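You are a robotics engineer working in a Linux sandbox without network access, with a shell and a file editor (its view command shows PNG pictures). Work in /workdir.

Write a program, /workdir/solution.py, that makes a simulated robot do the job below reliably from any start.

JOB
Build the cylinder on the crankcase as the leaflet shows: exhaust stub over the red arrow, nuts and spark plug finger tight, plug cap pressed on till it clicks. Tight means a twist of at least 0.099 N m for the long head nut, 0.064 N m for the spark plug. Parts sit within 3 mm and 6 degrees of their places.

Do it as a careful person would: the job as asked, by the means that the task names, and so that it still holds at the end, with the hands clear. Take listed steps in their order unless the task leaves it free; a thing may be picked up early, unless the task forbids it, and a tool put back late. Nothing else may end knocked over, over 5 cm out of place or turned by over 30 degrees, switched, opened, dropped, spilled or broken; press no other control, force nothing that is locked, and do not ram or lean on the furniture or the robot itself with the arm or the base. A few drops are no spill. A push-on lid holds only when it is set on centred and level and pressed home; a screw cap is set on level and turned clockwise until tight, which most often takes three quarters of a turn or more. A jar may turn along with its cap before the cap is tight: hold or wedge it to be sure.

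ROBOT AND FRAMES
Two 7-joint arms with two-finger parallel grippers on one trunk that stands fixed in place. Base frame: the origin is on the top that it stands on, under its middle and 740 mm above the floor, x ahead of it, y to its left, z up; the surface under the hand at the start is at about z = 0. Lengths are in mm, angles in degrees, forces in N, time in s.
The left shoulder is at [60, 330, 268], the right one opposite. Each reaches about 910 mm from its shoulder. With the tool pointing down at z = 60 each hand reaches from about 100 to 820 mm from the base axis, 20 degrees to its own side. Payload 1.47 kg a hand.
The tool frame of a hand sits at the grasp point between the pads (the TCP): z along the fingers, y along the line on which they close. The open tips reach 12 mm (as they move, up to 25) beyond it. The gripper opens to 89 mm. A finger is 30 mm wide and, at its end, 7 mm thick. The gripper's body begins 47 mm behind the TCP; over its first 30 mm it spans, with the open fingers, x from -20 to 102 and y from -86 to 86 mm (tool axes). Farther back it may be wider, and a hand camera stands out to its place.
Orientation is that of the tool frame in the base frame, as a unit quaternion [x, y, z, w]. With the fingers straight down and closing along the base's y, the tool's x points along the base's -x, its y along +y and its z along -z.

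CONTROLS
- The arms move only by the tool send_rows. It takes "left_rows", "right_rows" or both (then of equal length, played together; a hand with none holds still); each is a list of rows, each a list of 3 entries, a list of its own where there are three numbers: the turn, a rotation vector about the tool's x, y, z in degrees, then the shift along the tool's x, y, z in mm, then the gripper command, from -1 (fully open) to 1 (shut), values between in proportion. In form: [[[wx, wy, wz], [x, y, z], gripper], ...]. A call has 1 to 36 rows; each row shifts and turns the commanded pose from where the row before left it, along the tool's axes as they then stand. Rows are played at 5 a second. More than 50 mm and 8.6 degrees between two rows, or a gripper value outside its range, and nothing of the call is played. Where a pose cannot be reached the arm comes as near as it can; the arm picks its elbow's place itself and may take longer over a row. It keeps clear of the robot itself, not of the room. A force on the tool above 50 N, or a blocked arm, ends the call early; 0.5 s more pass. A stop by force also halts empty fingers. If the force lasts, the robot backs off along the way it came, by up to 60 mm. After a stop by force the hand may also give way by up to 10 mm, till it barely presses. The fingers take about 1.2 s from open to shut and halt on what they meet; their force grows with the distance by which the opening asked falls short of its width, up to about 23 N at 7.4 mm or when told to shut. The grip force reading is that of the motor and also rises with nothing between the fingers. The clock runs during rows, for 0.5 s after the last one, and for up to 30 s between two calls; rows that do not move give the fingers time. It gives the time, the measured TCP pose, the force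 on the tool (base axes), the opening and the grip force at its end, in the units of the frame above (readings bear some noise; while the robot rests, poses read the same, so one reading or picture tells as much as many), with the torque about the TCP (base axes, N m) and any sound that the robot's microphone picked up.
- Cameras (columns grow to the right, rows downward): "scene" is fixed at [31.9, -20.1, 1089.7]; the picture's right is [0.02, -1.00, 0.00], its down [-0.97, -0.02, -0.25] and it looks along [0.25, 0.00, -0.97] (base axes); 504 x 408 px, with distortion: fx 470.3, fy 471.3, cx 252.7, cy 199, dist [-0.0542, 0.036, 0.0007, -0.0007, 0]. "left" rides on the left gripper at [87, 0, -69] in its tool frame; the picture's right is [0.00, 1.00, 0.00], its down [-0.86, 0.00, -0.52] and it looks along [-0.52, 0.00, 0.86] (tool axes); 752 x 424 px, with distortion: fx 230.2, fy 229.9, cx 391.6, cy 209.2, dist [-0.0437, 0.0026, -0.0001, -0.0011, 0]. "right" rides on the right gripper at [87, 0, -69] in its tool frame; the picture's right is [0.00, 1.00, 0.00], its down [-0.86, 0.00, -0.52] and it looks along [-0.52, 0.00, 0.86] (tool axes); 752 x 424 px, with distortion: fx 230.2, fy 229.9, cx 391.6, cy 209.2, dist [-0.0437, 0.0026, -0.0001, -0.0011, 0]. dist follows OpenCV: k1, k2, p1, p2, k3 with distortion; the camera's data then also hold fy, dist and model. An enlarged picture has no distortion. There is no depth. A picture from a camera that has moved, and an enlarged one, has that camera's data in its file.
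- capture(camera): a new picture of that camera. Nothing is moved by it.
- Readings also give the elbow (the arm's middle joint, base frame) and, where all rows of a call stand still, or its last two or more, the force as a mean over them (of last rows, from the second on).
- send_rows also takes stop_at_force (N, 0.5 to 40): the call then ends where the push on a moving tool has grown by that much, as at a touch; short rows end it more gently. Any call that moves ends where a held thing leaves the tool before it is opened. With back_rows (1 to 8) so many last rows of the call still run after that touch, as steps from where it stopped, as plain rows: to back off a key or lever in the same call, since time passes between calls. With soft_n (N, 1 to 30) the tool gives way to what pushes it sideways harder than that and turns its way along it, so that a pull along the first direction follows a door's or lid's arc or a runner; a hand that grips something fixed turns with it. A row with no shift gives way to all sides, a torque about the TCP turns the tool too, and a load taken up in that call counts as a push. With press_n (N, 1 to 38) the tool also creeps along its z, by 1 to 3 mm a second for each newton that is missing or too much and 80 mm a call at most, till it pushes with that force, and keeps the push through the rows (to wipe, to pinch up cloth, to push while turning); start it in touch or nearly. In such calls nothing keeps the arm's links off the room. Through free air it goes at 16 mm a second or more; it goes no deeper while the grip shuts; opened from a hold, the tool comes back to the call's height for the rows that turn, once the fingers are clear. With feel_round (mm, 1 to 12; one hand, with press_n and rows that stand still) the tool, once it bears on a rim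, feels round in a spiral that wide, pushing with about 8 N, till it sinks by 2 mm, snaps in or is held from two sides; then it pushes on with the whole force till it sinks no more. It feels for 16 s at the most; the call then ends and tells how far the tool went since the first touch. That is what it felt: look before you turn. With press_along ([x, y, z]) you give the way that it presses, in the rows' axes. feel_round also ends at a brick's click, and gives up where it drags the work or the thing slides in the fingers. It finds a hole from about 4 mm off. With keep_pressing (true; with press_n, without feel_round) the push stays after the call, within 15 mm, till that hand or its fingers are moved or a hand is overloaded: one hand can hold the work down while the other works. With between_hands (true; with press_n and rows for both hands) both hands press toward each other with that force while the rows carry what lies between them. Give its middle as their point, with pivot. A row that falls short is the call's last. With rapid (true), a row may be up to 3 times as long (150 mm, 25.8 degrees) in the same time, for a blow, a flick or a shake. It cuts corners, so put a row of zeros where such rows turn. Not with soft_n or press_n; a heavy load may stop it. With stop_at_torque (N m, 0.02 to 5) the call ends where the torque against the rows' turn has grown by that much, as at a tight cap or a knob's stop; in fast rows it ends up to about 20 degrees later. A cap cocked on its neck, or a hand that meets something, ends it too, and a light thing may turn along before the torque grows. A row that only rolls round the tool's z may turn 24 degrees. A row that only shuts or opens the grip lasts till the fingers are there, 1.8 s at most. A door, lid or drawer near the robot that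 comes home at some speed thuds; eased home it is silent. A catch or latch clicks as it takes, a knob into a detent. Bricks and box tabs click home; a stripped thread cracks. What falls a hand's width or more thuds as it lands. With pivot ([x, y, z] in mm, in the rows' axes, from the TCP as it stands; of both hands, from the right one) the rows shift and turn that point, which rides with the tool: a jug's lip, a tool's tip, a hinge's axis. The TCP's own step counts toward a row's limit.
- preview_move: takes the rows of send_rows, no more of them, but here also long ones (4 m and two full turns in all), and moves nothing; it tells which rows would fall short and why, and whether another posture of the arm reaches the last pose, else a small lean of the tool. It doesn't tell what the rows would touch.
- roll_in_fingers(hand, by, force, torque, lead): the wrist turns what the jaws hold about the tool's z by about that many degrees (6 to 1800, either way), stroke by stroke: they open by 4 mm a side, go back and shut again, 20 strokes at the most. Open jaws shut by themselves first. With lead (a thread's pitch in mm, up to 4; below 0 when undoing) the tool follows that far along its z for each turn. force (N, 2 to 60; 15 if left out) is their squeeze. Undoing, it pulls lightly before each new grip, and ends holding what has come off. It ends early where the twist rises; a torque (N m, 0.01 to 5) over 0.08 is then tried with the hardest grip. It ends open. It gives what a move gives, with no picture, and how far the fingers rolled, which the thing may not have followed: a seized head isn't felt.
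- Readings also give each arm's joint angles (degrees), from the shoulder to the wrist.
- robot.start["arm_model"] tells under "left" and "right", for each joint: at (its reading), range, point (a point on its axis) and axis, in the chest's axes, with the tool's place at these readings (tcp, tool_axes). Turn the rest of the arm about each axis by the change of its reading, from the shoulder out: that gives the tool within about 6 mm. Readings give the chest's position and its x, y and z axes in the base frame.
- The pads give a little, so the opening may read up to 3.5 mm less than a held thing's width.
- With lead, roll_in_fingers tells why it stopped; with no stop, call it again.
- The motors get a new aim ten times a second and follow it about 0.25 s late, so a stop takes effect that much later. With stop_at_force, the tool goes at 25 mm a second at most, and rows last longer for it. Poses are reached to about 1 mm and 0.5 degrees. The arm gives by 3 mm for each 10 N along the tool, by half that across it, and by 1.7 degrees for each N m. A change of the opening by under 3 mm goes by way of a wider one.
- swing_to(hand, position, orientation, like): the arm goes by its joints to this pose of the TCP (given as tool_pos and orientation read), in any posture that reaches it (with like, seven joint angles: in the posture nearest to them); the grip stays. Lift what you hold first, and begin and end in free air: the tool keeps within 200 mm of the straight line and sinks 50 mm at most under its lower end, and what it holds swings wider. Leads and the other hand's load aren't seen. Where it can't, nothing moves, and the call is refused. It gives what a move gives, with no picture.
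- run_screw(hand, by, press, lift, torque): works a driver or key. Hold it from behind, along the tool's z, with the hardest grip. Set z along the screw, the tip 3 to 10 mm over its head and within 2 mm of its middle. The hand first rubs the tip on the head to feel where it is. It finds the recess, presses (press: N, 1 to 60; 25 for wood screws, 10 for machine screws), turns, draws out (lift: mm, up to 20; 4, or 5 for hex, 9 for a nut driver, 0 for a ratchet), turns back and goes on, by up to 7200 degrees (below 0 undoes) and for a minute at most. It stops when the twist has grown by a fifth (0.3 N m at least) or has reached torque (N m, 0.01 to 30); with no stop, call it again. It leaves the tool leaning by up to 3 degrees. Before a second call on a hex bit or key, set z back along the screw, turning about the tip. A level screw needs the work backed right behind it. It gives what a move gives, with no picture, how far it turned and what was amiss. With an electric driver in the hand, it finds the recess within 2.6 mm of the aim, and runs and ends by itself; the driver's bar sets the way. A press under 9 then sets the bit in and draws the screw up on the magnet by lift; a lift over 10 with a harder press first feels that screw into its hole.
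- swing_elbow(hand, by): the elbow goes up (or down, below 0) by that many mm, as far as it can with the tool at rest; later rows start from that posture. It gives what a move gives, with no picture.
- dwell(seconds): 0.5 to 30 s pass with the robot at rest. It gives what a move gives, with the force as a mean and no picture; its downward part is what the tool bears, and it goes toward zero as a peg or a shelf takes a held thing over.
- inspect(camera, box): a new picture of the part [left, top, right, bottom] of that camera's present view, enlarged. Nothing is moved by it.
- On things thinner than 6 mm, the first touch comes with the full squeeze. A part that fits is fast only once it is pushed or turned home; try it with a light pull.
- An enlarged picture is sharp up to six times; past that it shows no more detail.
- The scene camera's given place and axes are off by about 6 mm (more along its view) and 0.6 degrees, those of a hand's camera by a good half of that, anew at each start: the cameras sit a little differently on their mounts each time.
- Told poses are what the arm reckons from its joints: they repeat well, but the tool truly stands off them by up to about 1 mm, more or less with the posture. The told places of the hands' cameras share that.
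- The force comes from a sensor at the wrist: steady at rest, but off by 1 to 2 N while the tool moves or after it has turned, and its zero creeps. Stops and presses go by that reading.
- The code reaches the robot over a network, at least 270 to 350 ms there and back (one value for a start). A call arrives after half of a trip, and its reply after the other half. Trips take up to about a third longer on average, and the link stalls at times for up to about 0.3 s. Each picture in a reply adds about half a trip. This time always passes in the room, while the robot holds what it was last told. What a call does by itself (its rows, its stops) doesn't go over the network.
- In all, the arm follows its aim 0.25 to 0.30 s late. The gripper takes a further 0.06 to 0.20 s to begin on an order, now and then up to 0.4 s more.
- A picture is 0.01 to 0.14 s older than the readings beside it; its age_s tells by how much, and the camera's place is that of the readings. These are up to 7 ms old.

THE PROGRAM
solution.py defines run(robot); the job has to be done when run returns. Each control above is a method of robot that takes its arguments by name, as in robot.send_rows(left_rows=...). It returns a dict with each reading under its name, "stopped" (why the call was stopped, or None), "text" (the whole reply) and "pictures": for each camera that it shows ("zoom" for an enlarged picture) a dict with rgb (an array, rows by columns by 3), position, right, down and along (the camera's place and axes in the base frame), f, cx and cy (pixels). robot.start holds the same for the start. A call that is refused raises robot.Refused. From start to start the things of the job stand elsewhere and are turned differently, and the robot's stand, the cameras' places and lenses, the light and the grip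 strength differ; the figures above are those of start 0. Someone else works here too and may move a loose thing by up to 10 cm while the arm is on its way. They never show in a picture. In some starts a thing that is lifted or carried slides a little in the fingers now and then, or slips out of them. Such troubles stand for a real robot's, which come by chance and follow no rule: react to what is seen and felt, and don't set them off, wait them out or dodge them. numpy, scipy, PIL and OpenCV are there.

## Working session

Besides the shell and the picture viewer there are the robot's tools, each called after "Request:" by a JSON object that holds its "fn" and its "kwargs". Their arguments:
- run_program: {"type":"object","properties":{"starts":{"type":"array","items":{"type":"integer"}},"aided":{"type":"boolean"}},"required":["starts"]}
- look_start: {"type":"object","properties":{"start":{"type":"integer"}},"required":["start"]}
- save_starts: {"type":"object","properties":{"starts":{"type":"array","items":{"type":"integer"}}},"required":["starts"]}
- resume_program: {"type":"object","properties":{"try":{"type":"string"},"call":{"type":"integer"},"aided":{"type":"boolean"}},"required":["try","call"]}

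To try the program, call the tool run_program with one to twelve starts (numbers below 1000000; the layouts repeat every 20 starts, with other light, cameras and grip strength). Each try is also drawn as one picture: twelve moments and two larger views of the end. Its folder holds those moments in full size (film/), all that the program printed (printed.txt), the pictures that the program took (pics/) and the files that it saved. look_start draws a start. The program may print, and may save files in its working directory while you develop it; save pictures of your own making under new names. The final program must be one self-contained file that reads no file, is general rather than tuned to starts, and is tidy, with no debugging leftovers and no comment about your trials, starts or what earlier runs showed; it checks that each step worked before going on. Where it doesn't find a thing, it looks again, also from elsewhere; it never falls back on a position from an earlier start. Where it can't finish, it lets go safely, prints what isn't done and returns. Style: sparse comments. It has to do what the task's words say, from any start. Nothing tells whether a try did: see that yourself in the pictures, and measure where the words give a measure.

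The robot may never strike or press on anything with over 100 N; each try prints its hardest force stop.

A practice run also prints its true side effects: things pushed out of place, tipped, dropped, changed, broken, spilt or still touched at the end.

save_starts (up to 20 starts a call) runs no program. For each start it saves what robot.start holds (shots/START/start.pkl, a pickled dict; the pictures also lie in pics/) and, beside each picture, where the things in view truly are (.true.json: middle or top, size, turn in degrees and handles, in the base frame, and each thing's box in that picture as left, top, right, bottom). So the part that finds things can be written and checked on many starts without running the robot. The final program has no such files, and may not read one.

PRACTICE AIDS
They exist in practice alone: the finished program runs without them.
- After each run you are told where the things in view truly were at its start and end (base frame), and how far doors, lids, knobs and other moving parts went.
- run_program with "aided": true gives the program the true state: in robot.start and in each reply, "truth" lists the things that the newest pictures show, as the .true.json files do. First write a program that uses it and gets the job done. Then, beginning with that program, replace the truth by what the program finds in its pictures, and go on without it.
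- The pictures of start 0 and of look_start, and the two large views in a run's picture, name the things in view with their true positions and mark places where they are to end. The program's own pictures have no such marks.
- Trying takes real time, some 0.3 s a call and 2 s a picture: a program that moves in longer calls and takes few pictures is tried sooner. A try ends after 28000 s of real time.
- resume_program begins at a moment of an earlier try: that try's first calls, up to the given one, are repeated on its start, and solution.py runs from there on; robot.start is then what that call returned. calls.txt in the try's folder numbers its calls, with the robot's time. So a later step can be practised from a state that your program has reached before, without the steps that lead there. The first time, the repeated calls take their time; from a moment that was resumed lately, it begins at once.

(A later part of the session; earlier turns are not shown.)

```bash
cd /workdir && cat src/80*.py
```

```text
# The job.

PITCH = 1.25


class Job:
    def __init__(self, robot):
        self.robot = robot
        self.arms = [Arm(robot, 'left'), Arm(robot, 'right')]
        self.active, self.scene = self.arms[0], None

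    def use(self, arm):
        """One arm works while the other waits, turned to the rear."""
        if arm is not self.active:
            self.rise()
            for mover, T in ((self.active, self.active.beside), (self.active, self.active.behind),
                             (arm, arm.beside), (arm, arm.lookout)):
                mover.swing(T)
            self.active = arm

    def rise(self):
        if self.active.place[2] < 330:
            self.travel(self.active, hand_down([370, self.active.outward * 210, 340], 0))

    def travel(self, arm, goal):
        self.use(arm)
        arm.move(*route(self.scene, arm, goal))

    # Looking.

    def survey(self):
        left, right = self.arms
        right.swing(right.beside)
        right.swing(right.behind)
        left.swing(left.lookout)
        views = []
        for arm in left, right:
            self.use(arm)
            arm.send([arm.row()])
            wide = arm.picture()
            arm.balance = wide.balance = white_balance(wide.rgb)
            self.gauge_camera(arm, self.scene.case if self.scene else self.find_crankcase(arm, wide))
            self.scene = self.scene or Scene(arm.case)
            arm.move(*arm.arc(arm.aim, arm.lookout))
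            views.append(arm.picture())
            self.scene.leaflet = LEAFLET.at(find_leaflet(views, self.scene.case)).plain()
            self.scene.scan(views[-1], arm.look)
        self.search(lambda: not any(self.scene.missing(kind) > 0 for kind in STEPS), self.viewpoints()[2:])

    def find_crankcase(self, arm, wide):
        for place in [370, 0, 400], [300, -150, 400], None:
            for point in wide.spots('green', 170, PLATE_TOP, Shape())[:3]:
                guesses = [pose([*point[:2], 0], Z * yaw) for yaw in range(-90, 90, 6)]
                score, T = locate(wide, CRANKCASE, guesses, 64, 4, FLAT, 2)
                T = refine(wide, CRANKCASE, T, FREE)
                if match(wide, CRANKCASE, T) > LIKELY:
                    return pose([*T[:2, 3], 0], Z * heading(T[:3, 0]))
            if place:
                arm.move(hand_down(place, 0))
                wide = arm.picture()
        raise Trouble('the crankcase was not found')

    def gauge_camera(self, arm, case):
        """Looks at the crankcase from three sides, which tells its place and how the camera sits."""
        for turns in (-105, 0, 105), (130, 25, -80), (-130, -25, 80):
            views = []
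            for turn in turns:
                T = hand_down(apply(case, 240 * Z), heading(case[:3, 3] - arm.shoulder) + arm.outward * turn)
                arm.move(*arm.arc(arm.aim, T), T, T)
                views.append(arm.look(apply(case, 105 * Z), 95))
            mount, case, miss = calibrate(views, case)
            if miss < 1.2:
                arm.mount, arm.case = mount, case
                return
        raise Trouble('the views of the crankcase do not agree')

    def viewpoints(self):
        stands = (390, 210, 0), (260, 90, 0), (270, 130, -130), (330, 400, 0), (470, 60, 60)
        arms = sorted(self.arms, key=lambda arm: arm is not self.active)
        views = [[(arm, hand_down([x, arm.outward * y, 400 if k == 0 else 350], arm.outward * facing))
                  for k, (x, y, facing) in enumerate(stands)] for arm in arms]
        return [views[0][0], views[1][0], *views[0][1:], *views[1][1:]]

    def search(self, found, viewpoints):
        for arm, T in viewpoints:
            if found():
                return
            self.use(arm)
            arm.set_opening(OPEN)
            self.travel(arm, T)
            self.scene.scan(arm.picture(), arm.look)

    def choose(self, kind):
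        scene = self.scene
        self.search(lambda: scene.missing(kind) <= 0, self.viewpoints())
        if not scene.loose(kind):
            scene.parts = []
            self.search(lambda: not any(scene.missing(other) > 0 for other in STEPS), self.viewpoints())
        if not scene.loose(kind):
            raise Missing(f'a {kind.name} was not found')
        part = min(scene.loose(kind), key=lambda p: (p.tries, kind.lies(p.pose), norm(p.centre - self.active.place)))
        part.tries += 1
        return part

    def sight(self, arm, part):
        view = arm.look(part.centre, part.kind.radius + 16)
        view.cover += self.scene.engine
        score, T = self.scene.recognise(view, part.kind, part.centre, part.pose)
        if score < part.kind.likely - 0.05:
            self.scene.parts.remove(part)
            raise Trouble(f'the {part.kind.name} is not where it was seen')
        part.pose = T
        return view, T

    def examine(self, arm, part):
        """Looks at the part from close by, and from a second place where one view leaves doubt."""
        kind, scene = part.kind, self.scene
        view, T = self.sight(arm, part)
        if kind is barrel and stub_shows(view, T) < 0.5:
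            self.travel(arm, hand_down([*part.centre[:2], 300], heading(arm.aim[:3, 0])) @ pose(-40 * X))
            _, U = self.sight(arm, part)
            part.pose = min((T @ spin(Z, yaw) for yaw in range(0, 360, 90)), key=lambda V: apart(U, V)[1])
        elif kind.lies(T) or (kind.lying and len(scene.levels(T[:3, 3], 15)) > 1):
            things, hand = scene.things(), np.vstack(hand_points(round(arm.gap), 10))
            sides = [arm.aim @ pose(Y * way) for way in (70, -70, 40, -40)]
            self.travel(arm, max(sides, key=lambda S: things.clearance(apply(S, hand), 40)
                                 - 100 * (free_posture(scene, arm, S) is None) + apart(S, arm.aim)[0] / 2))
            part.pose = scene.triangulated(kind, *zip((view, T), self.sight(arm, part)))

    def gauge_hold(self, arm):
        """Sees how the part sits in the fingers."""
        kind = arm.load.kind
        arm.check_hold()
        view = arm.look(apply(arm.tool @ arm.held, kind.middle), kind.radius + 8)
        T, axes = arm.tool @ arm.held, pointed(arm.tool, -Z)[:3, :3]
        loose = FREE if kind.large else kind.slack((9, 9, 9, 0.001, 9, 9))
        firm = refine(view, kind.shape, T, loose if kind.large else kind.slack(FLAT), 1.5, axes)
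        score = match(view, kind.shape, firm)
        fits = [refine(view, kind.shape, firm, loose, 1.5, axes)]
        if score < SURE:
            centre = apply(T, kind.middle)
            swept = [sweep(view, kind.shape, kind.centred(spin(axes[:, 1], tip) @ T, centre), 12, 1.5, axes.T[::2])
                     for tip in range(-32, 33, 8)]
            swept.sort(key=lambda found: -found[0])
            fits += [refine(view, kind.shape, U, loose, 2, axes) for _, U in swept[:3]]
        slid, U = best_of((match(view, kind.shape, U), U) for U in fits)
        if max(score, slid) > 0.4:
            arm.held = inv(arm.tool) @ (U if slid > score + 0.1 else firm)

    def seen_at(self, arm, kind, goal):
        view = arm.look(apply(goal, kind.middle), kind.radius + 12)
        view.cover += self.scene.engine
        slack = kind.slack(FREE if kind.large else (1, 1, 0.001, 0.001, 0.001, 30))
        yaws = range(0, 60, 15) if kind.period == 60 else [0]
        score, T = locate(view, kind.shape, [goal @ spin(Z, yaw) for yaw in yaws], 1, 1, slack, 2)
        miss = np.linalg.norm(apply(T, kind.skin) - apply(goal, kind.skin), axis=1).max() if kind.large \
            else apart(T, goal)[0]
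        return score > kind.likely - 0.15 and miss < (2.5 if kind.large else 2)

    def check(self, arm, kind, goal, height):
        if self.seen_at(arm, kind, goal):
            return True
        away = heading(goal[:3, 3] - arm.shoulder)
        for turn in -100, 20, 130:
            self.travel(arm, hand_down([*goal[:2, 3], height], away + turn))
            if self.seen_at(arm, kind, goal):
                return True
        return False

    # Taking and putting down.

    def approach(self, part, seat):
        """Ends over the part, with a grasp planned from a close look."""
        examined = 0
        for _ in range(8):
            plan = plan_grasp(self.scene, self.arms, self.active, part, seat)
            arm, hover = plan.arm, plan.way[0]
            if arm is not self.active:
                self.use(arm)
                examined = 0
                continue
            settled = examined > 1 or (examined and near(hover, arm.aim, 100, 50))
            arm.set_opening(plan.grip.opening)
            if not (settled and near(hover, arm.aim, 6, 4)):
                self.scene.failed.append((arm, plan.way[-1], 80))
                self.travel(arm, hover)
                self.scene.failed.pop()
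            if settled:
                return plan
            self.examine(arm, part)
            examined += 1
        raise Trouble(f'no grasp was found for the {part.kind.name}')

    def grasp(self, part, plan):
        arm, grip, (hover, back, T) = plan.arm, plan.grip, plan.way
        arm.way_out = back, hover
        self.scene.parts.remove(part)
        flat = part.kind.height < 2 and self.scene.ground.clearance(apply(T, hand_points(grip.width)[0])) < 1
        if arm.feel(back, T, force=4):
            if flat:
                arm.feel(*(shifted(T, -Z * depth) for depth in range(9)), force=3)
            elif norm(arm.lag) > 1:
                arm.feel(shifted(T, arm.lag), force=4)
        elif apart(arm.tool, T)[0] > 2.5:
            self.scene.failed.append((arm, T, 80))
            raise Trouble(f'the fingers met something on their way to the {part.kind.name}')
        arm.open_to(0, **{'press_n': 3} if flat else {})
        arm.held = inv(arm.tool) @ part.pose
        arm.held[1] = inv(grip.hand)[1]
        arm.held[:3, :3] = inv(grip.hand)[:3, :3]
        if abs(arm.gap - grip.width) > 2.6:
            self.scene.failed.append((arm, T, 25))
            raise Trouble(f'the fingers missed the {part.kind.name}')
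        arm.load, arm.width = part, arm.gap
        arm.withdraw()
        arm.check_hold()

    def put_down(self, arm, goal):
        part, T = arm.load, goal @ inv(arm.held)
        opening = min(OPEN, round(arm.width) + 9)
        hover, back, _ = way_in(T, opening)
        rise = ABOVE_ALL - apply(goal, part.kind.skin)[:, 2].min()
        self.travel(arm, shifted(T, Z * max(rise, hover[2, 3] - T[2, 3])))
        arm.way_out = arm.aim,
        arm.feel(shifted(T, -1.5 * Z), force=3)
        arm.check_hold()
        if arm.place[2] > T[2, 3] + 12:
            raise Trouble(f'there was no room to put the {part.kind.name} down')
        part.pose = shifted(goal, Z * (self.scene.levels(goal[:3, 3], 0)[0] + rise - ABOVE_ALL))
        if part.kind.reversible and tilt_of(goal) > 150:
            part.pose = part.pose @ pose(2 * part.kind.middle, 180 * X)
        self.scene.parts.append(part)
        arm.load, arm.way_out = None, way_in(arm.aim, opening)[1::-1]
        arm.open_to(opening)
        arm.withdraw()

    def make_room(self, part):
        """Moves the part's nearest neighbour out of the way."""
        gaps = {other: norm(other.centre - part.centre) - other.kind.girth - other.kind.height
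                for other in self.scene.parts if other is not part and other.kind.height > 2}
        for other in sorted((other for other in gaps if gaps[other] < 60), key=gaps.get):
            try:
                plan = self.approach(other, None)
            except HemmedIn:
                continue
            self.grasp(other, plan)
            self.put_down(plan.arm, plan.goal)
            return True
        return False

    def take(self, kind, seat):
        """Ends with a part in a hand, held so that it can go on its seat."""
        part = self.choose(kind)
        for _ in range(6):
            if abs(self.active.joints[2]) > 45:
                self.rise()
                self.active.swing(self.active.lookout)
            try:
                plan = self.approach(part, seat)
            except HemmedIn:
                if any(other.tries < part.tries for other in self.scene.loose(kind)) or not self.make_room(part):
                    raise
                continue
            self.grasp(part, plan)
            if plan.grip.use == 'fit':
                return plan.arm, plan.goal
            self.put_down(plan.arm, plan.goal)
        raise Trouble(f'the {kind.name} would not stand')

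    def recover(self):
        """Draws the hand back, and puts down what it holds."""
        arm = self.active
        if arm.load and not arm.holding():
            arm.load = None
        if not arm.load and arm.grip > 0.95:
            arm.open_to(arm.gap + 7)
        if arm.way_out:
            arm.feel(*arm.way_out, force=15)
            arm.way_out = ()
        if arm.load:
            part = arm.load
            grip = Grip(inv(arm.held), round(arm.width), min(OPEN, round(arm.width) + 9), 0,
                        'shift' if part.kind.lies(part.pose) else 'stand')
            _, goal = spot_for(self.scene, self.scene.things(), arm, part, grip, self.scene.free_spots(part))
            self.put_down(arm, part.pose if goal is None or part.kind.height < 2 else goal)

    # Fitting.

    def lower(self, arm, goal):
        """Guides the held part down over its studs, or into its hole, and feels round where it catches."""
        kind = arm.load.kind
        mouth, through, end, force = kind.fitting

        def at(height, offset=0):
            return shifted(placed(goal, [*goal[:2, 3], height]), offset) @ inv(arm.held)

        def foot():
            return (arm.tool @ arm.held)[2, 3]

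        top = self.scene.engine.bounds[:, 1, 2].max() + 20
        self.travel(arm, at(top))
        for reach in 3, 4, 6:
            self.gauge_hold(arm)
            arm.way_out = at(top),
            arm.feel(at(top - 6), at(mouth + 5), force=force)
            offset = arm.lag
            for _ in range(3):
                heights = [z for z in mouth + np.arange(2.4, -3, -0.8) if end < z < foot() + 0.5] + [end]
                went = arm.feel(*(at(z, offset) for z in heights), force=force)
                arm.check_hold()
                caught = foot()
                if kind in THREADS or not (went or foot() < through):
                    arm.send([arm.row()] * 4, press_n=3, feel_round=reach)
                    arm.check_hold()
                if foot() < through:
                    return arm.feel(at(foot(), arm.lag), force=force) if kind is base_gasket else None
                if foot() > caught - 2:
                    break
                offset = (arm.aim - at(foot()))[:3, 3]
            arm.withdraw()
        raise Trouble(f'the {kind.name} would not go on')

    def square_gasket(self):
        """Shuts the fingers on the sides of the deck, so that a gasket lying on the dowels drops over them."""
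        for turn in 0, 90, 0, 90:
            ways = [(arm, way_in(arm.case @ spin(Z, turn + side) @ pinching([-14, 0, DECK + 4], 0, lean, 80), OPEN))
                    for arm in sorted(self.arms, key=lambda other: other is not self.active)
                    for side in (0, 180) for lean in (50, 58)]
            grip, things = Grip(None, 80, OPEN, 0, 'square'), self.scene.things(engine=False)
            costs = [risk(self.scene, things, arm, grip, way) + 20 * (arm is not self.active) for arm, way in ways]
            if min(costs) < np.inf:
                arm, (hover, back, T) = ways[np.argmin(costs)]
                self.use(arm)
                arm.set_opening(OPEN)
                self.travel(arm, hover)
                arm.way_out = back, hover
                if arm.feel(back, T, force=4):
                    arm.open_to(0)
                    arm.open_to(OPEN)
                arm.withdraw()
                if self.seen_at(arm, base_gasket, arm.case @ base_gasket.seats[0]):
                    return

    def screw(self, arm, kind, goal):
        """Spins the part most of the way down, then has the wrist tighten it."""
        strokes, torque = THREADS[kind]
        axis, width = pose(goal[:3, 3]), kind.pinch.width
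        first = 60 + (150 - arm.wound) % 60
        arm.move(*(axis @ pose(-Z * share, -Z * first * share) @ inv(axis) @ arm.aim
                   for share in np.linspace(0, 1, int(first / 8) + 2)[1:]))
        arm.load = None
        arm.set_opening(width + 8)
        height = max(goal[2, 3] + kind.pinch.heights[0] + tip_reach(width) + 5, arm.aim[2, 3] - 2)
        centred = hand_down([*goal[:2, 3], height], heading(arm.aim[:3, 0]))
        rows, back = [arm.row()] + arm.rows([centred], 4), 60 * round((arm.wound + 150) / 60)
        arm.way_out = shifted(centred, 45 * Z),
        for _ in range(strokes):
            rows += [arm.row(-Z * back / 13)] * 13
            arm.set_opening(0)
            arm.send(rows + [arm.row()])
            if abs(arm.gap - width) > 2.6:
                raise Trouble(f'the {kind.name} left its thread')
            if not arm.send([arm.row(Z * 300 / 13, Z * PITCH * 300 / 360 / 13)] * 13, stop_at_torque=0.09):
                break
            arm.set_opening(width + 8)
            rows, back = [arm.row(), arm.row(shift=-Z * PITCH * 300 / 360)], 300
        for _ in range(4):
            reply = arm.read(self.robot.roll_in_fingers(hand=arm.side, by=1800, lead=PITCH, torque=torque))
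            arm.aim, arm.way_out = arm.tool, (shifted(arm.tool, 45 * Z),)
            arm.set_opening(arm.gap)
            if 'torque asked' in (reply['stopped'] or ''):
                return
        raise Trouble(f'the {kind.name} did not come tight')

    def press(self, arm):
        """Pushes the cap until it clicks: first in the grip, then with the fingertips."""
        for way in 8, 6:
            if not arm.heard_click:
                arm.send(arm.rows([shifted(arm.aim, -Z * way)] * 2, 1.5))
        if not arm.heard_click:
            top = arm.case @ cap.seats[0] @ pose(2 * cap.middle)
            T = hand_down(top[:3, 3] + Z * tip_reach(0), heading(arm.aim[:3, 0]))
            arm.load, arm.aim = None, arm.tool
            arm.open_to(cap.pinch.openings[-1])
            arm.move(shifted(T, 15 * Z), step=15)
            arm.open_to(0)
            arm.feel(shifted(T, -3 * Z), force=4)
            arm.send([arm.row()] * 12, press_n=35)
        arm.move(arm.tool, step=4)

    def fit(self, kind, seat):
        arm, goal = self.take(kind, seat)
        arm.heard_click = False
        self.lower(arm, goal)
        if kind in THREADS:
            self.screw(arm, kind, goal)
        else:
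            if kind is cap:
                self.press(arm)
            arm.load = None
            arm.open_to(kind.pinch.openings[-1])
        top = max(self.scene.engine.bounds[:, 1, 2].max(), goal[2, 3] + kind.height)
        arm.way_out = placed(arm.aim, [*arm.aim[:2, 3], top + 45]),
        arm.withdraw()
        if kind is base_gasket and not self.seen_at(arm, kind, goal):
            self.square_gasket()
            arm, goal = self.active, self.active.case @ seat
        if not self.check(arm, kind, goal, top + 45) or (kind is cap and not arm.heard_click):
            raise Trouble(f'the {kind.name} is not on its seat')
        self.scene.add(kind, seat)

    def step(self, kind, seat):
        for _ in range(7):
            try:
                return self.fit(kind, seat)
            except (Trouble, self.robot.Refused) as trouble:
                print(f'{trouble}; trying again')
                self.recover()
        raise Trouble(f'the {kind.name} could not be fitted')

    def build(self):
        self.survey()
        for kind in STEPS:
            for seat in kind.seats:
                self.step(kind, seat)


def run(robot):
    job = Job(robot)
    try:
        job.build()
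        print('The cylinder is built.')
    except (Trouble, Missing, robot.Refused) as trouble:
        done = job.scene.done if job.scene else []
        rest = [f'{len(kind.seats) - done.count(kind)} x {kind.name}' for kind in STEPS
                if done.count(kind) < len(kind.seats)]
        print(f'Stopped: {trouble}. Not done: {", ".join(rest)}.')
    try:
        if job.scene:
            job.recover()
            job.rise()
    except (Trouble, robot.Refused) as trouble:
        print(f'The hand could not be drawn back: {trouble}.')
```

```bash
cd /workdir && cat src/40*.py src/70*.py
```

```text
# The arms.

OPEN, WRIST, FOLDED = 88.8, 247.0, 175.0


def tip_reach(gap):
    return np.sqrt(55 ** 2 - (gap / 2 - 9) ** 2) - 30


@lru_cache(None)
def hand_boxes(gap):
    """The finger boxes and the body boxes of a hand, in its tool frame."""
    y, tip = gap / 2, tip_reach(gap)
    knuckle_y = np.interp(gap, [0, 45, OPEN], [53, 73, 87])
    knuckle_z = np.interp(gap, [0, 45, OPEN], [-34, -44, -60])
    side = [(-15, 15, y, y + 7, tip - 38, tip), (-8, 8, y + 7, y + 13.5, tip - 50, tip - 8),
            (-14, 14, y + 2, y + 20, -50, tip - 38), (-8, 8, y + 13, y + 36, -70, tip - 50),
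            (-8, 8, 40, knuckle_y, -90, knuckle_z)]
    both = [b for s in side for b in (s, (s[0], s[1], -s[3], -s[2], s[4], s[5]))]
    return both[:4], both[4:] + [(-25, 25, -51, 51, -80, -46), (-37, 37, -51, 51, -190, -80),
                                 (-58, -30, -20, 20, -120, -78), (74, 114, -14, 14, -102, -61),
                                 (30, 90, -6, 6, -120, -82)]


@lru_cache(None)
def hand_shape(gap):
    fingers, body = hand_boxes(gap)
    return sum((box(*b).plain() for b in fingers + body[:7]), Shape())


@lru_cache(None)
def hand_points(gap, step=4):
    def skin(limits, spacing):
        low, high = np.array(limits[::2]), np.array(limits[1::2])
        grid = lattice(*(np.linspace(a, b, int((b - a) / spacing) + 2) for a, b in zip(low, high)))
        return grid[((grid == low) | (grid == high)).any(-1)]

    fingers, body = hand_boxes(gap)
    return np.vstack([skin(b, step) for b in fingers]), np.vstack([skin(b, step + 8) for b in body])


class Trouble(Exception):
    """A step did not go as planned."""


class HemmedIn(Trouble):
    """There is no room to grasp a part."""


class Missing(Exception):
    """A part is nowhere to be seen."""


class Arm:
    def __init__(self, robot, side):
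        self.robot, self.side = robot, side
        start = robot.start
        model = start['arm_model'][side]
        chest = pose(start['chest position'])
        chest[:3, :3] = np.array(start['chest axes']).T
        self.heard_click = False
        self.read(start)
        self.aim, self.grip = self.tool, -1.0
        self.zero, self.limits = np.array(model['at']), np.array(model['range']).T
        self.limits[1, 3] = FOLDED
        self.pivots = apply(chest, model['point'])
        self.axes = unit(np.array(model['axis']) @ chest[:3, :3].T)
        self.zero_tool = placed(self.tool, apply(chest, model['tcp']))
        self.shoulder = self.pivots[0]
        self.outward = np.sign(self.shoulder[1])
        self.lens = start['pictures'][side]
        self.camera = inv(self.tool) @ camera_pose(self.lens)
        self.mount, self.balance = np.eye(4), np.ones(3)
        self.case = self.load = self.held = self.width = None
        self.way_out = ()
        self.lookout = hand_down([390, self.outward * 210, 400], 0)
        self.beside = hand_down([200, self.outward * 550, 480], self.outward * 30)
        self.behind = hand_down([-220, self.outward * 525, 540], self.outward * 145)

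    def read(self, reply):
        self.tool = pose(reply[self.side + '_tool_pos'])
        self.tool[:3, :3] = Rotation.from_quat(reply[self.side + '_orientation']).as_matrix()
        self.gap = reply[self.side + '_finger_gap']
        self.force = np.array(reply.get(self.side + '_mean force', reply[self.side + '_wrist_force']))
        self.joints = np.array(reply[self.side + '_joint angles'])
        self.reply = reply
        self.heard_click |= any(line.startswith('heard') and ('snap' in line or 'click' in line)
                                for line in reply['text'].splitlines())
        return reply

    @property
    def place(self):
        return self.tool[:3, 3]

    @property
    def lag(self):
        return (self.aim - self.tool)[:3, 3]

    @property
    def wound(self):
        """How far the last joint is turned clockwise, seen along the fingers."""
        return self.joints[6] * np.sign(self.axes[6] @ self.zero_tool[:3, 2])

    def forward(self, joints):
        T, pivots, axes = np.eye(4), [], []
        turns = Rotation.from_rotvec(self.axes * np.radians(joints - self.zero)[:, None]).as_matrix()
        for R, pivot, axis in zip(turns, self.pivots, self.axes):
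            pivots.append(apply(T, pivot))
            axes.append(T[:3, :3] @ axis)
            T = T @ np.vstack([np.c_[R, pivot - R @ pivot], [0, 0, 0, 1]])
        return T @ self.zero_tool, np.array(pivots), np.array(axes)

    def posture(self, T, margin=1):
        """Joint angles for T with the elbow up, or None if that is out of easy reach."""
        wrist = apply(T, -WRIST * Z) - self.shoulder
        joints = np.array([heading(wrist) * self.axes[0, 2], -10, 0, 130, 0, 60, 0])
        now, _, axes = self.forward(joints)
        joints[6] = np.degrees(np.arctan2(np.cross(now[:3, 0], T[:3, 0]) @ axes[6], now[:3, 0] @ T[:3, 0]))
        for _ in range(30):
            now, pivots, axes = self.forward(joints)
            miss = np.r_[(T - now)[:3, 3], 200 * np.radians(turn_of(T @ inv(now)))]
            if norm(miss) < 0.3:
                joints[6] = wrap(joints[6])
                spare = np.minimum(joints - self.limits[0], self.limits[1] - joints)
                spare = np.r_[spare, joints[3] - 32, joints[5] - 2]
                return joints if (spare > margin * np.array([10, 10, 10, 4, 10, 10, 14, 10, 10])).all() else None
            J = np.vstack([np.cross(axes, now[:3, 3] - pivots).T, 200 * axes.T])
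            J[:, 2] = 0
            step = np.degrees(np.linalg.solve(J.T @ J + 20 * np.eye(7), J.T @ miss))
            joints += step * min(1, 20 / np.abs(step).max())
        return None

    def limbs(self, joints):
        """Points along the middle of the forearm and the wrist."""
        T, pivots, _ = self.forward(joints)
        knots = [pivots[3], pivots[5], apply(T, -WRIST * Z), apply(T, -190 * Z)]
        return np.vstack([np.linspace(a, b, 6) for a, b in zip(knots, knots[1:])])

    def polar(self, T):
        """Radius, height and bearing about the shoulder; the wrist's bearing, its roll and its lean."""
        out = T[:3, 3] - self.shoulder
        upright = pointed(T, -Z)
        away = heading(apply(T, -WRIST * Z) - self.shoulder)
        return np.r_[norm(out[:2]), out[2], heading(out), away, wrap(heading(upright[:3, 0]) - away),
                     turn_of(T @ inv(upright))]

    def roll(self, T):
        return self.polar(T)[4]

    def arc(self, A, B):
        """Poses from A to B round the shoulder; the wrist rolls on its own, which leaves the elbow in place."""
        a, b = self.polar(A), self.polar(B)
        turn = np.hypot(b[3] - a[3], norm((b - a)[5:]))
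        length = np.hypot(norm((b - a)[:2]), max(a[0], b[0]) * np.radians(b[2] - a[2]))
        way = np.linspace(a, b, int(max(length / 44, turn / 8.2)) + 2)
        rolls, half = np.linspace(a[4], b[4], int(abs(b[4] - a[4]) / 23) + 2), len(way) // 2
        steps = ([(q, a[4]) for q in way[:half]] + [(way[half], roll) for roll in rolls]
                 + [(q, b[4]) for q in way[half + 1:]])
        return [pose(self.shoulder + apply(spin(Z, q[2]), [q[0], 0, q[1]]), q[5:]) @ hand_down(0, q[3] + roll)
                for q, roll in steps]

    def rows(self, poses, step=45):
        rows = []
        for A, B in zip([self.aim, *poses], poses):
            only_rolls = np.allclose(A[:, 2:], B[:, 2:], 0, 1e-8)
            way = stepped([A, B], step, 23.5 if only_rolls else 8.4)
            changes = [inv(C) @ D for C, D in zip(way, way[1:])]
            rows += [self.row(turn_of(change), change[:3, 3]) for change in changes]
        return rows

    def row(self, turn=(0, 0, 0), shift=(0, 0, 0)):
        return [[round(float(v), 4) for v in turn], [round(float(v), 4) for v in shift], self.grip]

    def send(self, rows, **options):
        """Plays the rows; tells whether they ran to their end."""
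        for k in range(0, len(rows), 36):
            reply = self.read(self.robot.send_rows(**{self.side + '_rows': rows[k:k + 36]}, **options))
            for turn, shift, _ in rows[k:k + 36]:
                self.aim = self.aim @ pose(shift, turn)
            distance, angle = apart(self.aim, self.tool)
            if reply['stopped'] or 'press_n' in options or distance > 6 or angle > 3:
                self.aim = self.tool
                return False
        return True

    def reaches(self, way, opening):
        """Whether the robot would let the hand go down this way."""
        high = [placed(T, [*T[:2, 3], 270]) for T in (self.aim, way[0])]
        poses = [self.aim, *self.arc(*high)[:-1:3], *way]
        changes = [inv(A) @ B for A, B in zip(poses, poses[1:])]
        rows = [self.row(turn_of(change), change[:3, 3])[:2] + [1 - 2 * opening / OPEN] for change in changes]
        text = self.robot.preview_move(**{self.side + '_rows': rows})['text']
        return all(int(row) <= len(rows) - len(way) for row in re.findall(r'\d+', text.split('(')[0]))

    def move(self, *poses, step=45):
        if not self.send(self.rows(poses + poses[-1:], step)):
            raise Trouble(f'the {self.side} arm did not get there ({self.reply["stopped"] or "out of reach"})')

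    def feel(self, *poses, force):
        """Moves gently; tells whether it got there without a touch."""
        return self.send(self.rows(poses, 4.9), stop_at_force=force)

    def withdraw(self):
        self.move(*self.way_out, step=20)
        self.way_out = ()

    def holding(self):
        return abs(self.gap - self.width) < 3.5

    def check_hold(self):
        if not self.holding():
            raise Trouble(f'the {self.load.kind.name} slipped from the fingers')

    def set_opening(self, gap):
        self.grip = float(np.clip(1 - 2 * gap / OPEN, -1, 1))

    def open_to(self, gap, **options):
        self.set_opening(gap)
        self.send([self.row()] * 2, **options)

    def swing(self, T):
        self.read(self.robot.swing_to(hand=self.side, position=T[:3, 3].tolist(),
                                      orientation=Rotation.from_matrix(T[:3, :3]).as_quat().tolist(),
                                      like=self.posture(T).tolist()))
        self.aim = self.tool

    def picture(self, frame=(140, 0, 640, 282)):
        zoom = self.robot.inspect(camera=self.side, box=[int(round(v)) for v in frame])['pictures']['zoom']
        self.tool = camera_pose(zoom) @ inv(self.camera)
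        return View(zoom, self.mount, hand_shape(round(self.gap)).at(self.tool), self.balance)

    def look(self, point, radius):
        """An enlarged picture of what lies within radius of the point."""
        local = apply(inv(self.tool @ self.camera @ self.mount), point)
        depth = max(local[2], 20)
        flat = local[:2] / depth
        size = np.array(self.lens['rgb'].shape[1::-1])
        share = self.lens['f'] * radius / depth * np.hypot(1, flat[1]) / size[1]
        half = size * np.clip(share, 1 / 12, 1 / 2)
        flat *= 1 + self.lens['dist'][0] * min(flat @ flat, 4)
        middle = np.clip(self.lens['f'] * flat + [self.lens['cx'], self.lens['cy']], half, size - half)
        return self.picture(np.r_[middle - half, middle + half])


# Choosing grasps and ways.

ABOVE_ALL = 88.0
Plan = namedtuple('Plan', 'cost arm grip way goal')


def way_in(T, gap):
    """From above all loose things down to T, at last along the fingers."""
    rise = max(ABOVE_ALL - apply(T, np.vstack(hand_points(gap, 10)))[:, 2].min(), 50)
    steep = -T[2, 2]
    back = rise / steep if steep > 0.68 else 45
    return shifted(T, Z * (rise - back * steep)) @ pose(-Z * back), T @ pose(-Z * back), T


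def free_posture(scene, arm, T, margin=1):
    joints = arm.posture(T, margin)
    tall = MAST + scene.engine + scene.leaflet + scene.room
    return None if joints is None or tall.clearance(arm.limbs(joints), 60) < 55 else joints


def risk(scene, things, arm, grip, way):
    """Zero for a way with room to spare; endless for one that collides or is out of reach."""
    fingers, body = hand_points(grip.opening)
    pads, knuckles = (apply(way[-1], points) for points in hand_points(grip.width))
    floor, side, bulk = scene.ground.clearance(pads), things.clearance(pads), scene.ground.clearance(knuckles)
    for T in stepped(way[::-1], 18, 90):
        tips = apply(T, fingers)
        side = min(side, things.clearance(tips, 6), scene.ground.side_clearance(tips, 6))
        bulk = min(bulk, things.clearance(apply(T, body)))
        if floor < -0.3 or side < 0.7 or bulk < 2:
            return np.inf
    for T in way[0], way[-1]:
        joints = free_posture(scene, arm, T)
        if joints is None:
            return np.inf
    return 10 * max(0, 1 - floor) + 4 * max(0, 5 - side) + 15 - bulk + 2 * max(0, joints[3] - 164)


def effort(arm, A, B):
    roll = arm.roll(B)
    return abs(roll - arm.roll(A)) / 40 + max(0, abs(roll) - 135) / 5


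def seat_for(scene, arm, kind, seat, held, start):
    """The easiest of the turns in which the held part may go on its seat."""
    body, options = hand_points(kind.pinch.width)[1], []
    for yaw in range(0, 360, kind.period if kind.large else 15):
        goal = arm.case @ seat @ spin(Z, yaw)
        T = placed(goal, [*goal[:2, 3], kind.fitting.end]) @ inv(held)
        if kind not in THREADS or arm.roll(T) > -30:
            crowding = 0 if kind.large else 3 * (6 - scene.engine.clearance(apply(T, body), 6))
            options.append((effort(arm, start, T) + crowding, goal, T))
    options.sort(key=lambda option: option[0])
    return next(((cost, goal) for cost, goal, T in options if arm.posture(T) is not None), (np.inf, None))


def spot_for(scene, things, arm, part, grip, spots):
    """Where and how to put the part down, so that it can be taken better."""
    best, start = (np.inf, None), part.pose @ grip.hand
    if grip.use == 'shift':
        attitude = part.pose
    else:
        attitude = spin(X, 180 * (grip.hand[2, 2] > 0))
    attitude = part.kind.centred(attitude, 0)
    foot = apply(attitude, part.kind.shape.corners())[:, 2].min()
    pads, body = (apply(attitude @ grip.hand, points)[:, 2].min() for points in hand_points(grip.width))
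    drop = max(0, foot - pads + 1, foot - body + 5)
    if drop > (12 if part.kind.reversible else 3) or (not part.kind.reversible and attitude[2, 2] < -0.9):
        return best
    for rank, spot in enumerate(spots):
        goals = [pose(spot + Z * (drop - foot), Z * yaw) @ attitude for yaw in range(0, 360, 30)]
        if grip.use == 'shift':
            costs = [abs(wrap(heading(T[:3, 2]) - heading(spot - arm.shoulder))) / 5 for T in goals]
        else:
            costs = [effort(arm, start, T @ grip.hand) for T in goals]
        for k in np.argsort(costs):
            cost = costs[k] + rank + drop
            if cost < best[0]:
                cost += risk(scene, things, arm, grip, way_in(goals[k] @ grip.hand, grip.opening)) / 2
                best = min(best, (cost, goals[k]), key=lambda option: option[0])
        if best[0] < np.inf:
            break
    return best


def plan_grasp(scene, arms, active, part, seat):
    """The best way to take the part, for its seat or, without one, to a free place."""
    things, options, places = scene.things(part), [], {}
    for grip in part.kind.grips(part.pose):
        T = part.pose @ grip.hand
        for arm in arms:
            cost = effort(arm, arm.aim, T) if arm is active else effort(arm, arm.lookout, T) + 14
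            cost += max(0, -arm.outward * T[1, 3] - 120) / 8
            cost += sum(penalty for tried, U, penalty in scene.failed if tried is arm and near(T, U, 15, 20))
            options.append((cost + grip.cost, arm, grip, T))
    best, spots = Plan(np.inf, *[None] * 4), None
    for cost, arm, grip, T in sorted(options, key=lambda option: option[0]):
        if cost + (5 if grip.use == 'fit' else 15) >= best.cost or any(
                tried is arm and near(T, U, 3, 4) for tried, U in scene.barred):
            continue
        way = way_in(T, grip.opening)
        cost += risk(scene, things, arm, grip, way)
        if cost >= best.cost:
            continue
        if grip.use == 'fit' and seat is not None:
            more, goal = seat_for(scene, arm, part.kind, seat, inv(grip.hand), T)
        else:
            key = arm.side, grip.use, round(grip.hand[2, 2], 2), round(abs(grip.hand[2, 3] - part.kind.height / 2))
            if places.get(key) == np.inf:
                continue
            spots = spots or scene.free_spots(part)
            more, goal = spot_for(scene, things, arm, part, grip, spots)
            places[key] = more
        if cost + more < best.cost:
            cramped = ROBOT.clearance(apply(T, [0 * Z, -WRIST * Z]), 130) < 130
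            if cramped and arm is active and not arm.reaches(way, grip.opening):
                scene.barred.append((arm, T))
            else:
                best = Plan(cost + more, arm, grip, way, goal)
    if best.arm is None:
        raise HemmedIn(f'no hand can get at the {part.kind.name}')
    return best


def route(scene, arm, goal):
    """The lowest clear way from where the hand is to the goal."""
    things = scene.things()
    points = np.vstack(hand_points(round(arm.gap), 10) + hand_points(round(OPEN * (1 - arm.grip) / 2), 10))
    if arm.load:
        points = np.vstack([points, apply(arm.held, arm.load.kind.skin)])
    ends = [(T[:3, 3], things.clearance(apply(T, points))) for T in (arm.aim, goal)]

    def raised(T, floor, pull):
        inward = unit([330 - T[0, 3], arm.outward * 100 - T[1, 3], 0])
        return shifted(T, Z * max(0, floor - apply(T, points)[:, 2].min()) + pull * inward)

    def shortfall(T):
        need = min(15, *(room - 1 + 0.1 * norm(T[:3, 3] - place) for place, room in ends))
        return need - things.clearance(apply(T, points))

    fallback = 9, None
    for pulls in (0, 0), (0, 90), (90, 0), (90, 90), (170, 170):
        for floor in ABOVE_ALL, 140, scene.engine.bounds[:, 1, 2].max() + 20, 270:
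            arc = arm.arc(raised(arm.aim, floor, pulls[0]), raised(goal, floor, pulls[1]))
            arc = [raised(T, floor - 3, 0) for T in arc]
            worst = 0
            for T in stepped([arm.aim, *arc, goal], 23, 9):
                worst = max(worst, shortfall(T))
                if worst >= fallback[0]:
                    break
            if worst < fallback[0] and all(free_posture(scene, arm, T, 0) is not None for T in arc[::3] + arc[-1:]):
                fallback = worst, [arc[0], *arc, arc[-1], goal]
                if worst <= 0:
                    return fallback[1]
    if fallback[1] is None:
        raise Trouble(f'there is no clear way for the {arm.side} arm')
    return fallback[1]
```

```bash
cd /workdir && cat src/50*.py src/60*.py
```

```text
# The kinds of parts: how each looks, is held and goes on.

Grip = namedtuple('Grip', 'hand width opening cost use')
Pinch = namedtuple('Pinch', 'offset heights width openings turns')
Lying = namedtuple('Lying', 'height tilts station width')
Thread = namedtuple('Thread', 'strokes torque')
Fitting = namedtuple('Fitting', 'mouth through end force')


def pinching(point, facing, lean, width, aside=0):
    """The tool pose with the fingertips at the point, shifted aside along their edge."""
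    return hand_down(point, facing, lean) @ pose([aside, 0, -tip_reach(width)])


class Kind:
    """fitting gives the heights of the part's foot where it meets its guide, is on it and is let go."""

    def __init__(self, name, shape, cue, period, places, level, fitting, pinch, lying=None):
        self.name, self.shape, self.cue, self.period = name, shape, cue, period
        self.seats = [pose([x, y, level]) for x, y in places]
        self.fitting, self.pinch, self.lying = fitting, pinch, lying
        corners = shape.corners()
        self.height = round(corners[:, 2].max() + corners[:, 2].min(), 1)
        self.middle = Z * self.height / 2
        self.girth = np.linalg.norm(corners[:, :2], axis=1).max()
        self.radius = np.linalg.norm(corners - self.middle, axis=1).max()
        self.large = self.girth > 30
        self.reversible = self.height < 21
        self.likely = 0.65 if self.height < 2 else 0.45
        section = cv2.approxPolyDP(cv2.convexHull(np.float32(corners[:, :2])), 0.5, True)[:, 0].astype(float)
        self.hull = prism(section, 0, self.height).plain()
        rim = np.vstack([np.linspace(a, b, int(norm(b - a) / 12) + 1, endpoint=False)
                         for a, b in zip(section, np.roll(section, -1, 0))])
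        self.skin = np.vstack([np.c_[rim, np.full(len(rim), z)] for z in np.linspace(0, self.height, 4)])

    def slack(self, slack):
        return slack if self.period else slack[:5] + (0.001,)

    def centred(self, T, centre):
        return placed(T, centre) @ pose(-self.middle)

    def attitudes(self):
        """The ways in which it may rest, as (turns, height of its middle)."""
        period = 90 if self.period == 360 else self.period
        yield [spin(Z, yaw) for yaw in np.arange(0, period or 1, 7.5 if self.large else 15)], self.height / 2
        if self.lying:
            yaws = range(0, 180, 15) if self.reversible else range(0, 360, 10)
            for tilt in self.lying.tilts:
                yield ([spin(Z, yaw) @ spin(X, tilt) for yaw in yaws],
                       self.lying.height + max(0, np.cos(np.radians(tilt))) * self.height / 3)

    def lies(self, T):
        return self.lying is not None and tilt_of(T) > 35

    def grips(self, T):
        """Ways to hold it at T: fit for its seat, to stand it up, or only to shift it."""
        return self.lying_grips(T) if self.lies(T) else self.standing_grips

    @cached_property
    def standing_grips(self):
        offset, heights, width, openings, turns = self.pinch
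        leans = (0, 20, -20, -30, 35, -37, 45) if self.lying else (0, 10, -10, 20, -20)
        stances = [(lean, 3 * np.sign(lean) + 0.22 * lean, (40 + abs(lean) / 5) * bool(lean)) for lean in leans]
        if not self.large:
            stances += [(0, 9, 18), (0, -9, 18)]
        if self.lying:
            stances += [(15, -9, 55), (-15, 9, 55), (-20, 5, 55), (-24, 0, 55)]
        grips = []
        for lean, aside, awkward in stances:
            use = 'stand' if lean and self.lying else 'fit'
            for turn, side, height, opening in product(turns if use == 'fit' else ROUND, (90, -90) if offset else [0],
                                                       heights, openings):
                hand = spin(Z, turn) @ pinching([offset, 0, height], side, lean, width, aside)
                cost = awkward + 4 * heights.index(height) + 3 * openings.index(opening) + 8 * (turn not in turns)
                grips.append(Grip(hand, width, opening, cost, use))
        return grips

    def lying_grips(self, T):
        width, station = self.lying.width, self.lying.station - self.height / 2
        for end, depth, spare, slide in product((1, -1), (7.5, 5.5, 4.3), (14, 7), (0, 1, -1, 1.5, -1.5)):
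            axis, below = end * T[:3, 2], apply(T, self.middle) - depth * Z
            cost = (7.5 - depth) * 2 + (14 - spare) / 2 + 12 * abs(slide)
            uses = [('shift', lean) for lean in (0, 18, -18, 35)]
            if end > 0 or self.reversible:
                uses += [('stand', lean) for lean in (-20, -25, -30, -35, 50, 60, 67)]
            for use, lean in uses:
                along = station * (use == 'stand' if self.reversible else end)
                along += depth / np.tan(np.radians(2 * abs(lean))) + 4 * slide if lean else 9.5 * slide
                hand = pinching(below + along * axis, heading(axis) + 180 * (lean > 0), lean, width, 15 * np.sign(lean))
                yield Grip(inv(T) @ hand, width, width + spare, cost + 5 * (lean > 0) + 60 * (use == 'shift'), use)
            for lean in (0, 20, -20, 35) if abs(axis[2]) < 0.2 else ():
                aside = 3 * np.sign(lean) + 0.22 * lean + (5 if lean else 8) * slide
                hand = pinching(below, heading(axis) + 90, lean, self.height, aside)
                yield Grip(inv(T) @ hand, self.height, self.height + spare, cost + 65 + abs(lean) / 5, 'shift')


class Part:
    def __init__(self, kind, T):
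        self.kind, self.pose, self.tries = kind, T, 0

    @property
    def centre(self):
        return apply(self.pose, self.kind.middle)


MIDDLE, ROUND = [(0, 0)], range(0, 360, 15)
dowel = Kind('dowel', DOWEL, 'dark', 0, STUDS[:2], 65, Fitting(STUD_TOP, 135, 104, 5),
             Pinch(0, (4, 7), 10.8, (24, 17), ROUND), Lying(5.4, [90], 9, 10.8))
base_gasket = Kind('base gasket', BASE_GASKET, 'green', 90, MIDDLE, 72, Fitting(STUD_TOP, 150, 121, 3),
                   Pinch(0, (-4.5, -2, 0), 80, (OPEN,), range(0, 360, 90)))
barrel = Kind('barrel', BARREL, 'pale', 360, MIDDLE, 73, Fitting(STUD_TOP, 75.5, 71, 12),
              Pinch(30, (44,), 30, (42, 37), range(0, 360, 90)))
head_gasket = Kind('head gasket', HEAD_GASKET, 'copper', 90, MIDDLE, 139, Fitting(STUD_TOP, 155, 144, 3),
                   Pinch(0, (-4.5, -2, 0), 62, (74, 68), range(0, 360, 90)))
head = Kind('head', HEAD, 'pale', 180, MIDDLE, 140, Fitting(STUD_TOP, 142.5, 138.5, 10),
            Pinch(29, (14.5,), 28, (38, 34), (0, 180)))
washer = Kind('washer', WASHER, 'pale', 0, STUDS, 164, Fitting(STUD_TOP, 172, 168.5, 2.5),
              Pinch(0, (-4, -2, 0), 16, (28, 22), ROUND))
nut = Kind('nut', NUT, 'brass', 60, STUDS, 165.6, Fitting(STUD_TOP, 174.7, 170, 4),
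           Pinch(0, (6, 11), 12.8, (27, 20), range(0, 360, 60)), Lying(6.5, [90], 14, 14.8))
plug = Kind('spark plug', PLUG, 'pale', 60, MIDDLE, 141, Fitting(152, 150, 145, 5),
            Pinch(0, (32,), 12, (28, 20), ROUND), Lying(9, [99, 74], 24, 22.5))
cap = Kind('plug cap', CAP, 'red', 0, MIDDLE, 168.5, Fitting(195, 175, 166, 5),
           Pinch(0, (24,), 19.6, (35, 28), ROUND), Lying(10, [90, 68], 31, 19.6))
STEPS = dowel, base_gasket, barrel, head_gasket, head, washer, nut, plug, cap
THREADS = {nut: Thread(6, 0.15), plug: Thread(5, 0.09)}


# What is known of the work place.

SURE, LIKELY = 0.72, 0.5


class Scene:
    def __init__(self, case):
        self.case = case
        self.ground = TABLE + (BOARD + PLATE).at(case).plain()
        self.engine = CASTING.at(case).plain()
        self.room, self.leaflet = WALL_AND_BINS.at(case).plain(), Shape()
        self.parts, self.done, self.failed, self.barred = [], [], [], []

    def missing(self, kind):
        return len(kind.seats) - self.done.count(kind) - len(self.loose(kind))

    def loose(self, kind):
        return [part for part in self.parts if part.kind is kind]

    def things(self, without=None, engine=True):
        fixed = (ROBOT + HOLDERS.at(self.case) + self.room + self.leaflet + (self.engine if engine else Shape())).plain()
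        return sum((part.kind.hull.at(part.pose) for part in self.parts if part is not without), fixed)

    def add(self, kind, seat):
        self.done.append(kind)
        self.engine += kind.shape.at(self.case @ seat).plain()

    def levels(self, point, radius):
        line = np.arange(-radius, radius + 1, 3)
        return np.unique(self.ground.tops(point[:2] + lattice(line, line).reshape(-1, 2)))

    def free_spots(self, part):
        """Flat places with room round them, the best first."""
        things, spots = self.things(part), []
        for point in apply(self.case, lattice(range(-60, 160, 35), range(-360, 361, 30), [BOARD_TOP])).reshape(-1, 3):
            room = things.clearance(point[None] + 3 * Z, 120) - part.kind.radius
            handy = ROBOT.clearance(point[None], 200) == 200
            if room > 12 and handy and len(self.levels(point, part.kind.girth + 12)) == 1:
                spots.append((abs(norm(point - part.centre) - 150) / 15 - min(room, 45), point))
        chosen = []
        for _, point in sorted(spots, key=lambda spot: spot[0]):
            if all(norm(point - other) > 55 for other in chosen):
                chosen.append(point)
        return chosen[:10]

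    def rested(self, view, kind, T):
        """Fits a standing part anew, on the surface that it most likely stands on."""
        free = refine(view, kind.shape, T, kind.slack(UPRIGHT if kind.lying else FREE), 1.5)
        centre = apply(free, kind.middle)
        distance = norm(centre - view.eye)
        if tilt_of(free) < (1 + distance / 200) * (1 if kind.large else 3):
            for level in sorted(self.levels(centre, kind.girth + 12), key=lambda z: abs(z - free[2, 3])):
                point = view.on_level(view.project(centre), level + kind.height / 2)
                close = abs(level - free[2, 3]) < 2 + 0.6 * distance / kind.radius
                if close and level == self.levels(point, kind.girth * 0.7).max():
                    return refine(view, kind.shape, kind.centred(pointed(free), point), kind.slack(FLAT), 1)
        return free

    def fitted(self, view, kind, guesses, span):
        step = 2.5 if kind.large and span > 10 else 1.5
        shape = FINS if kind is barrel else kind.shape
        slack = kind.slack(FREE if kind.large else FLAT) if tilt_of(guesses[0]) < 35 else FLAT
        _, T = locate(view, shape, guesses, span, step, slack)
        if kind is barrel:
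            T = max((T @ spin(Z, yaw) for yaw in range(0, 360, 90)), key=lambda U: stub_shows(view, U))
        if kind.lies(T):
            fits = [refine(view, kind.shape, T @ spin(Z, roll), kind.slack((4, 4, 4, 8, 8, 8)), 2, T[:3, :3])
                    for roll in range(0, kind.period or 1, 20)]
        else:
            fits = [self.rested(view, kind, T)]
        return best_of((match(view, kind.shape, T) * colour_match(view, kind, T), T) for T in fits)

    def triangulated(self, kind, views, poses):
        """The pose that two views agree on, laid on the surface below if it rests flat there."""
        T, U = poses
        if kind.reversible and T[:3, 2] @ U[:3, 2] < 0:
            T = T @ pose(2 * kind.middle, 180 * X)
        foot, centre, top = (crossing(views, [apply(V, k * kind.middle) for V in (T, U)]) for k in range(3))
        height = kind.height / 2
        if kind.lies(U):
            flat, height = apply(spin(Z, heading(U[:3, 2])) @ spin(Y, kind.lying.tilts[0]), Z), kind.lying.height
            if min(abs(axis[2] - flat[2]) for axis in (unit(top - foot), U[:3, 2])) * kind.height > 4.5:
                return kind.centred(pointed(U, top - foot), centre)
            U = pointed(U, flat)
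        level = min(self.levels(centre, 9), key=lambda z: abs(z + height - centre[2]))
        places = [view.on_level(view.project(centre), level + height) for view in views]
        return kind.centred(U, np.mean(places, 0))

    def recognise(self, view, kind, point, guess=None):
        """How well a part of this kind fits the picture near the point, and its pose."""
        best = (0.0, None) if guess is None else self.fitted(view, kind, [guess], 7)
        pixel = view.project(point)
        for turns, height in kind.attitudes():
            if best[0] < SURE:
                level = self.levels(view.on_level(pixel, 5 + height), 0)[0]
                centre = view.on_level(pixel, level + height)
                guesses = [kind.centred(turn, centre) for turn in turns]
                best = best_of([best, self.fitted(view, kind, guesses, 5 + 0.4 * kind.radius)])
        return best

    def scan(self, wide, look):
        """Notes the missing parts that show in the wide view; look enlarges a place."""
        zooms, tried = [], []
        for kind in 2 * (base_gasket, head_gasket, head, barrel) + 2 * (cap, nut, plug, washer, dowel):
            if self.missing(kind) <= 0:
                continue
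            size = 2 * kind.girth if kind.large else 1.5 * kind.girth + 0.2 * kind.height
            spots = wide.spots(kind.cue, size, BOARD_TOP + 0.7 * kind.height, self.things() + PLATE.at(self.case))
            spots = [point for point in spots if abs(point[1] - wide.eye[1]) < 0.68 * wide.eye[2]
                     and not any(other is kind and norm(point - place) < 8 for other, place in tried)]
            for point in spots[:self.missing(kind) + 3]:
                if self.missing(kind) <= 0 or any(norm(point - part.centre) < 10 for part in self.parts):
                    continue
                view = next((view for view in zooms
                             if view.holds(view.project(point), (kind.radius + 8) * view.scale(point))), None)
                if view is None:
                    view = look(point, kind.radius + 25)
                    view.cover += self.engine
                    zooms.append(view)
                tried.append((kind, point))
                score, T = self.recognise(view, kind, point)
                if score > kind.likely and self.may_rest(kind, apply(T, kind.middle)):
                    self.parts.append(Part(kind, T))

    def may_rest(self, kind, centre):
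        on_rail = self.levels(centre, 0)[0] == RAIL_TOP
        return self.things().clearance(centre[None]) > 0 and not (on_rail and kind.lying)


def colour_match(view, kind, T):
    shape, scale, open_view = kind.shape.at(T), view.scale(T[:3, 3]), ~view.mask(view.cover, 4)
    inside = view.mask(shape) & open_view
    around = view.mask(shape, 4 * scale) & ~view.mask(shape, scale) & open_view
    if not inside.any() or not around.any():
        return 0.0
    if kind.cue == 'dark':
        # A shadow is dark too, but has no crisp rim.
        rim = np.vstack(cv2.findContours(np.uint8(inside), cv2.RETR_EXTERNAL, cv2.CHAIN_APPROX_NONE)[0])
        out = unit(rim - rim.mean(0)) * 1.5 * scale
        rise = (sample(view.soft, rim + out) - sample(view.soft, rim - out)).mean(-1)
        return ramp((rise > 22).mean(), 0.4, 0.75)
    cue = view.cues[kind.cue]
    return 1.0 if kind.cue == 'pale' else ramp(cue[inside].mean() - cue[around].mean(), 0.05, 0.25)


def stub_shows(view, T):
    """Above zero where the barrel's bright stub shows as T has it, below zero where it is lacking."""
    crown = apply(T, lattice(range(-59, -52), range(-6, 7, 2), [41]).reshape(-1, 3))
    shows = view.holds(view.project(crown)) & ~(FINS.at(T) + view.cover).hides(crown, view.eye)
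    _, pixels, _, across, _ = view.outline(FINS.plain() + STUB, T)
    if not shows.any() or not len(pixels):
        return 0.0
    beside = crown[shows] + np.array([0, -28, 28])[:, None, None] * T[:3, 1]
    blue = sample(view.cues['paper'], view.project(beside)).mean(1)
    edged = ramp(view.support(pixels, across, view.scale(crown[0])).mean(), 0.15, 0.5)
    return (2 * ramp(blue[0] / blue[1:].max(), 1.15, 1.7) + edged - 1) * ramp(shows.mean(), 0, 0.5)
```

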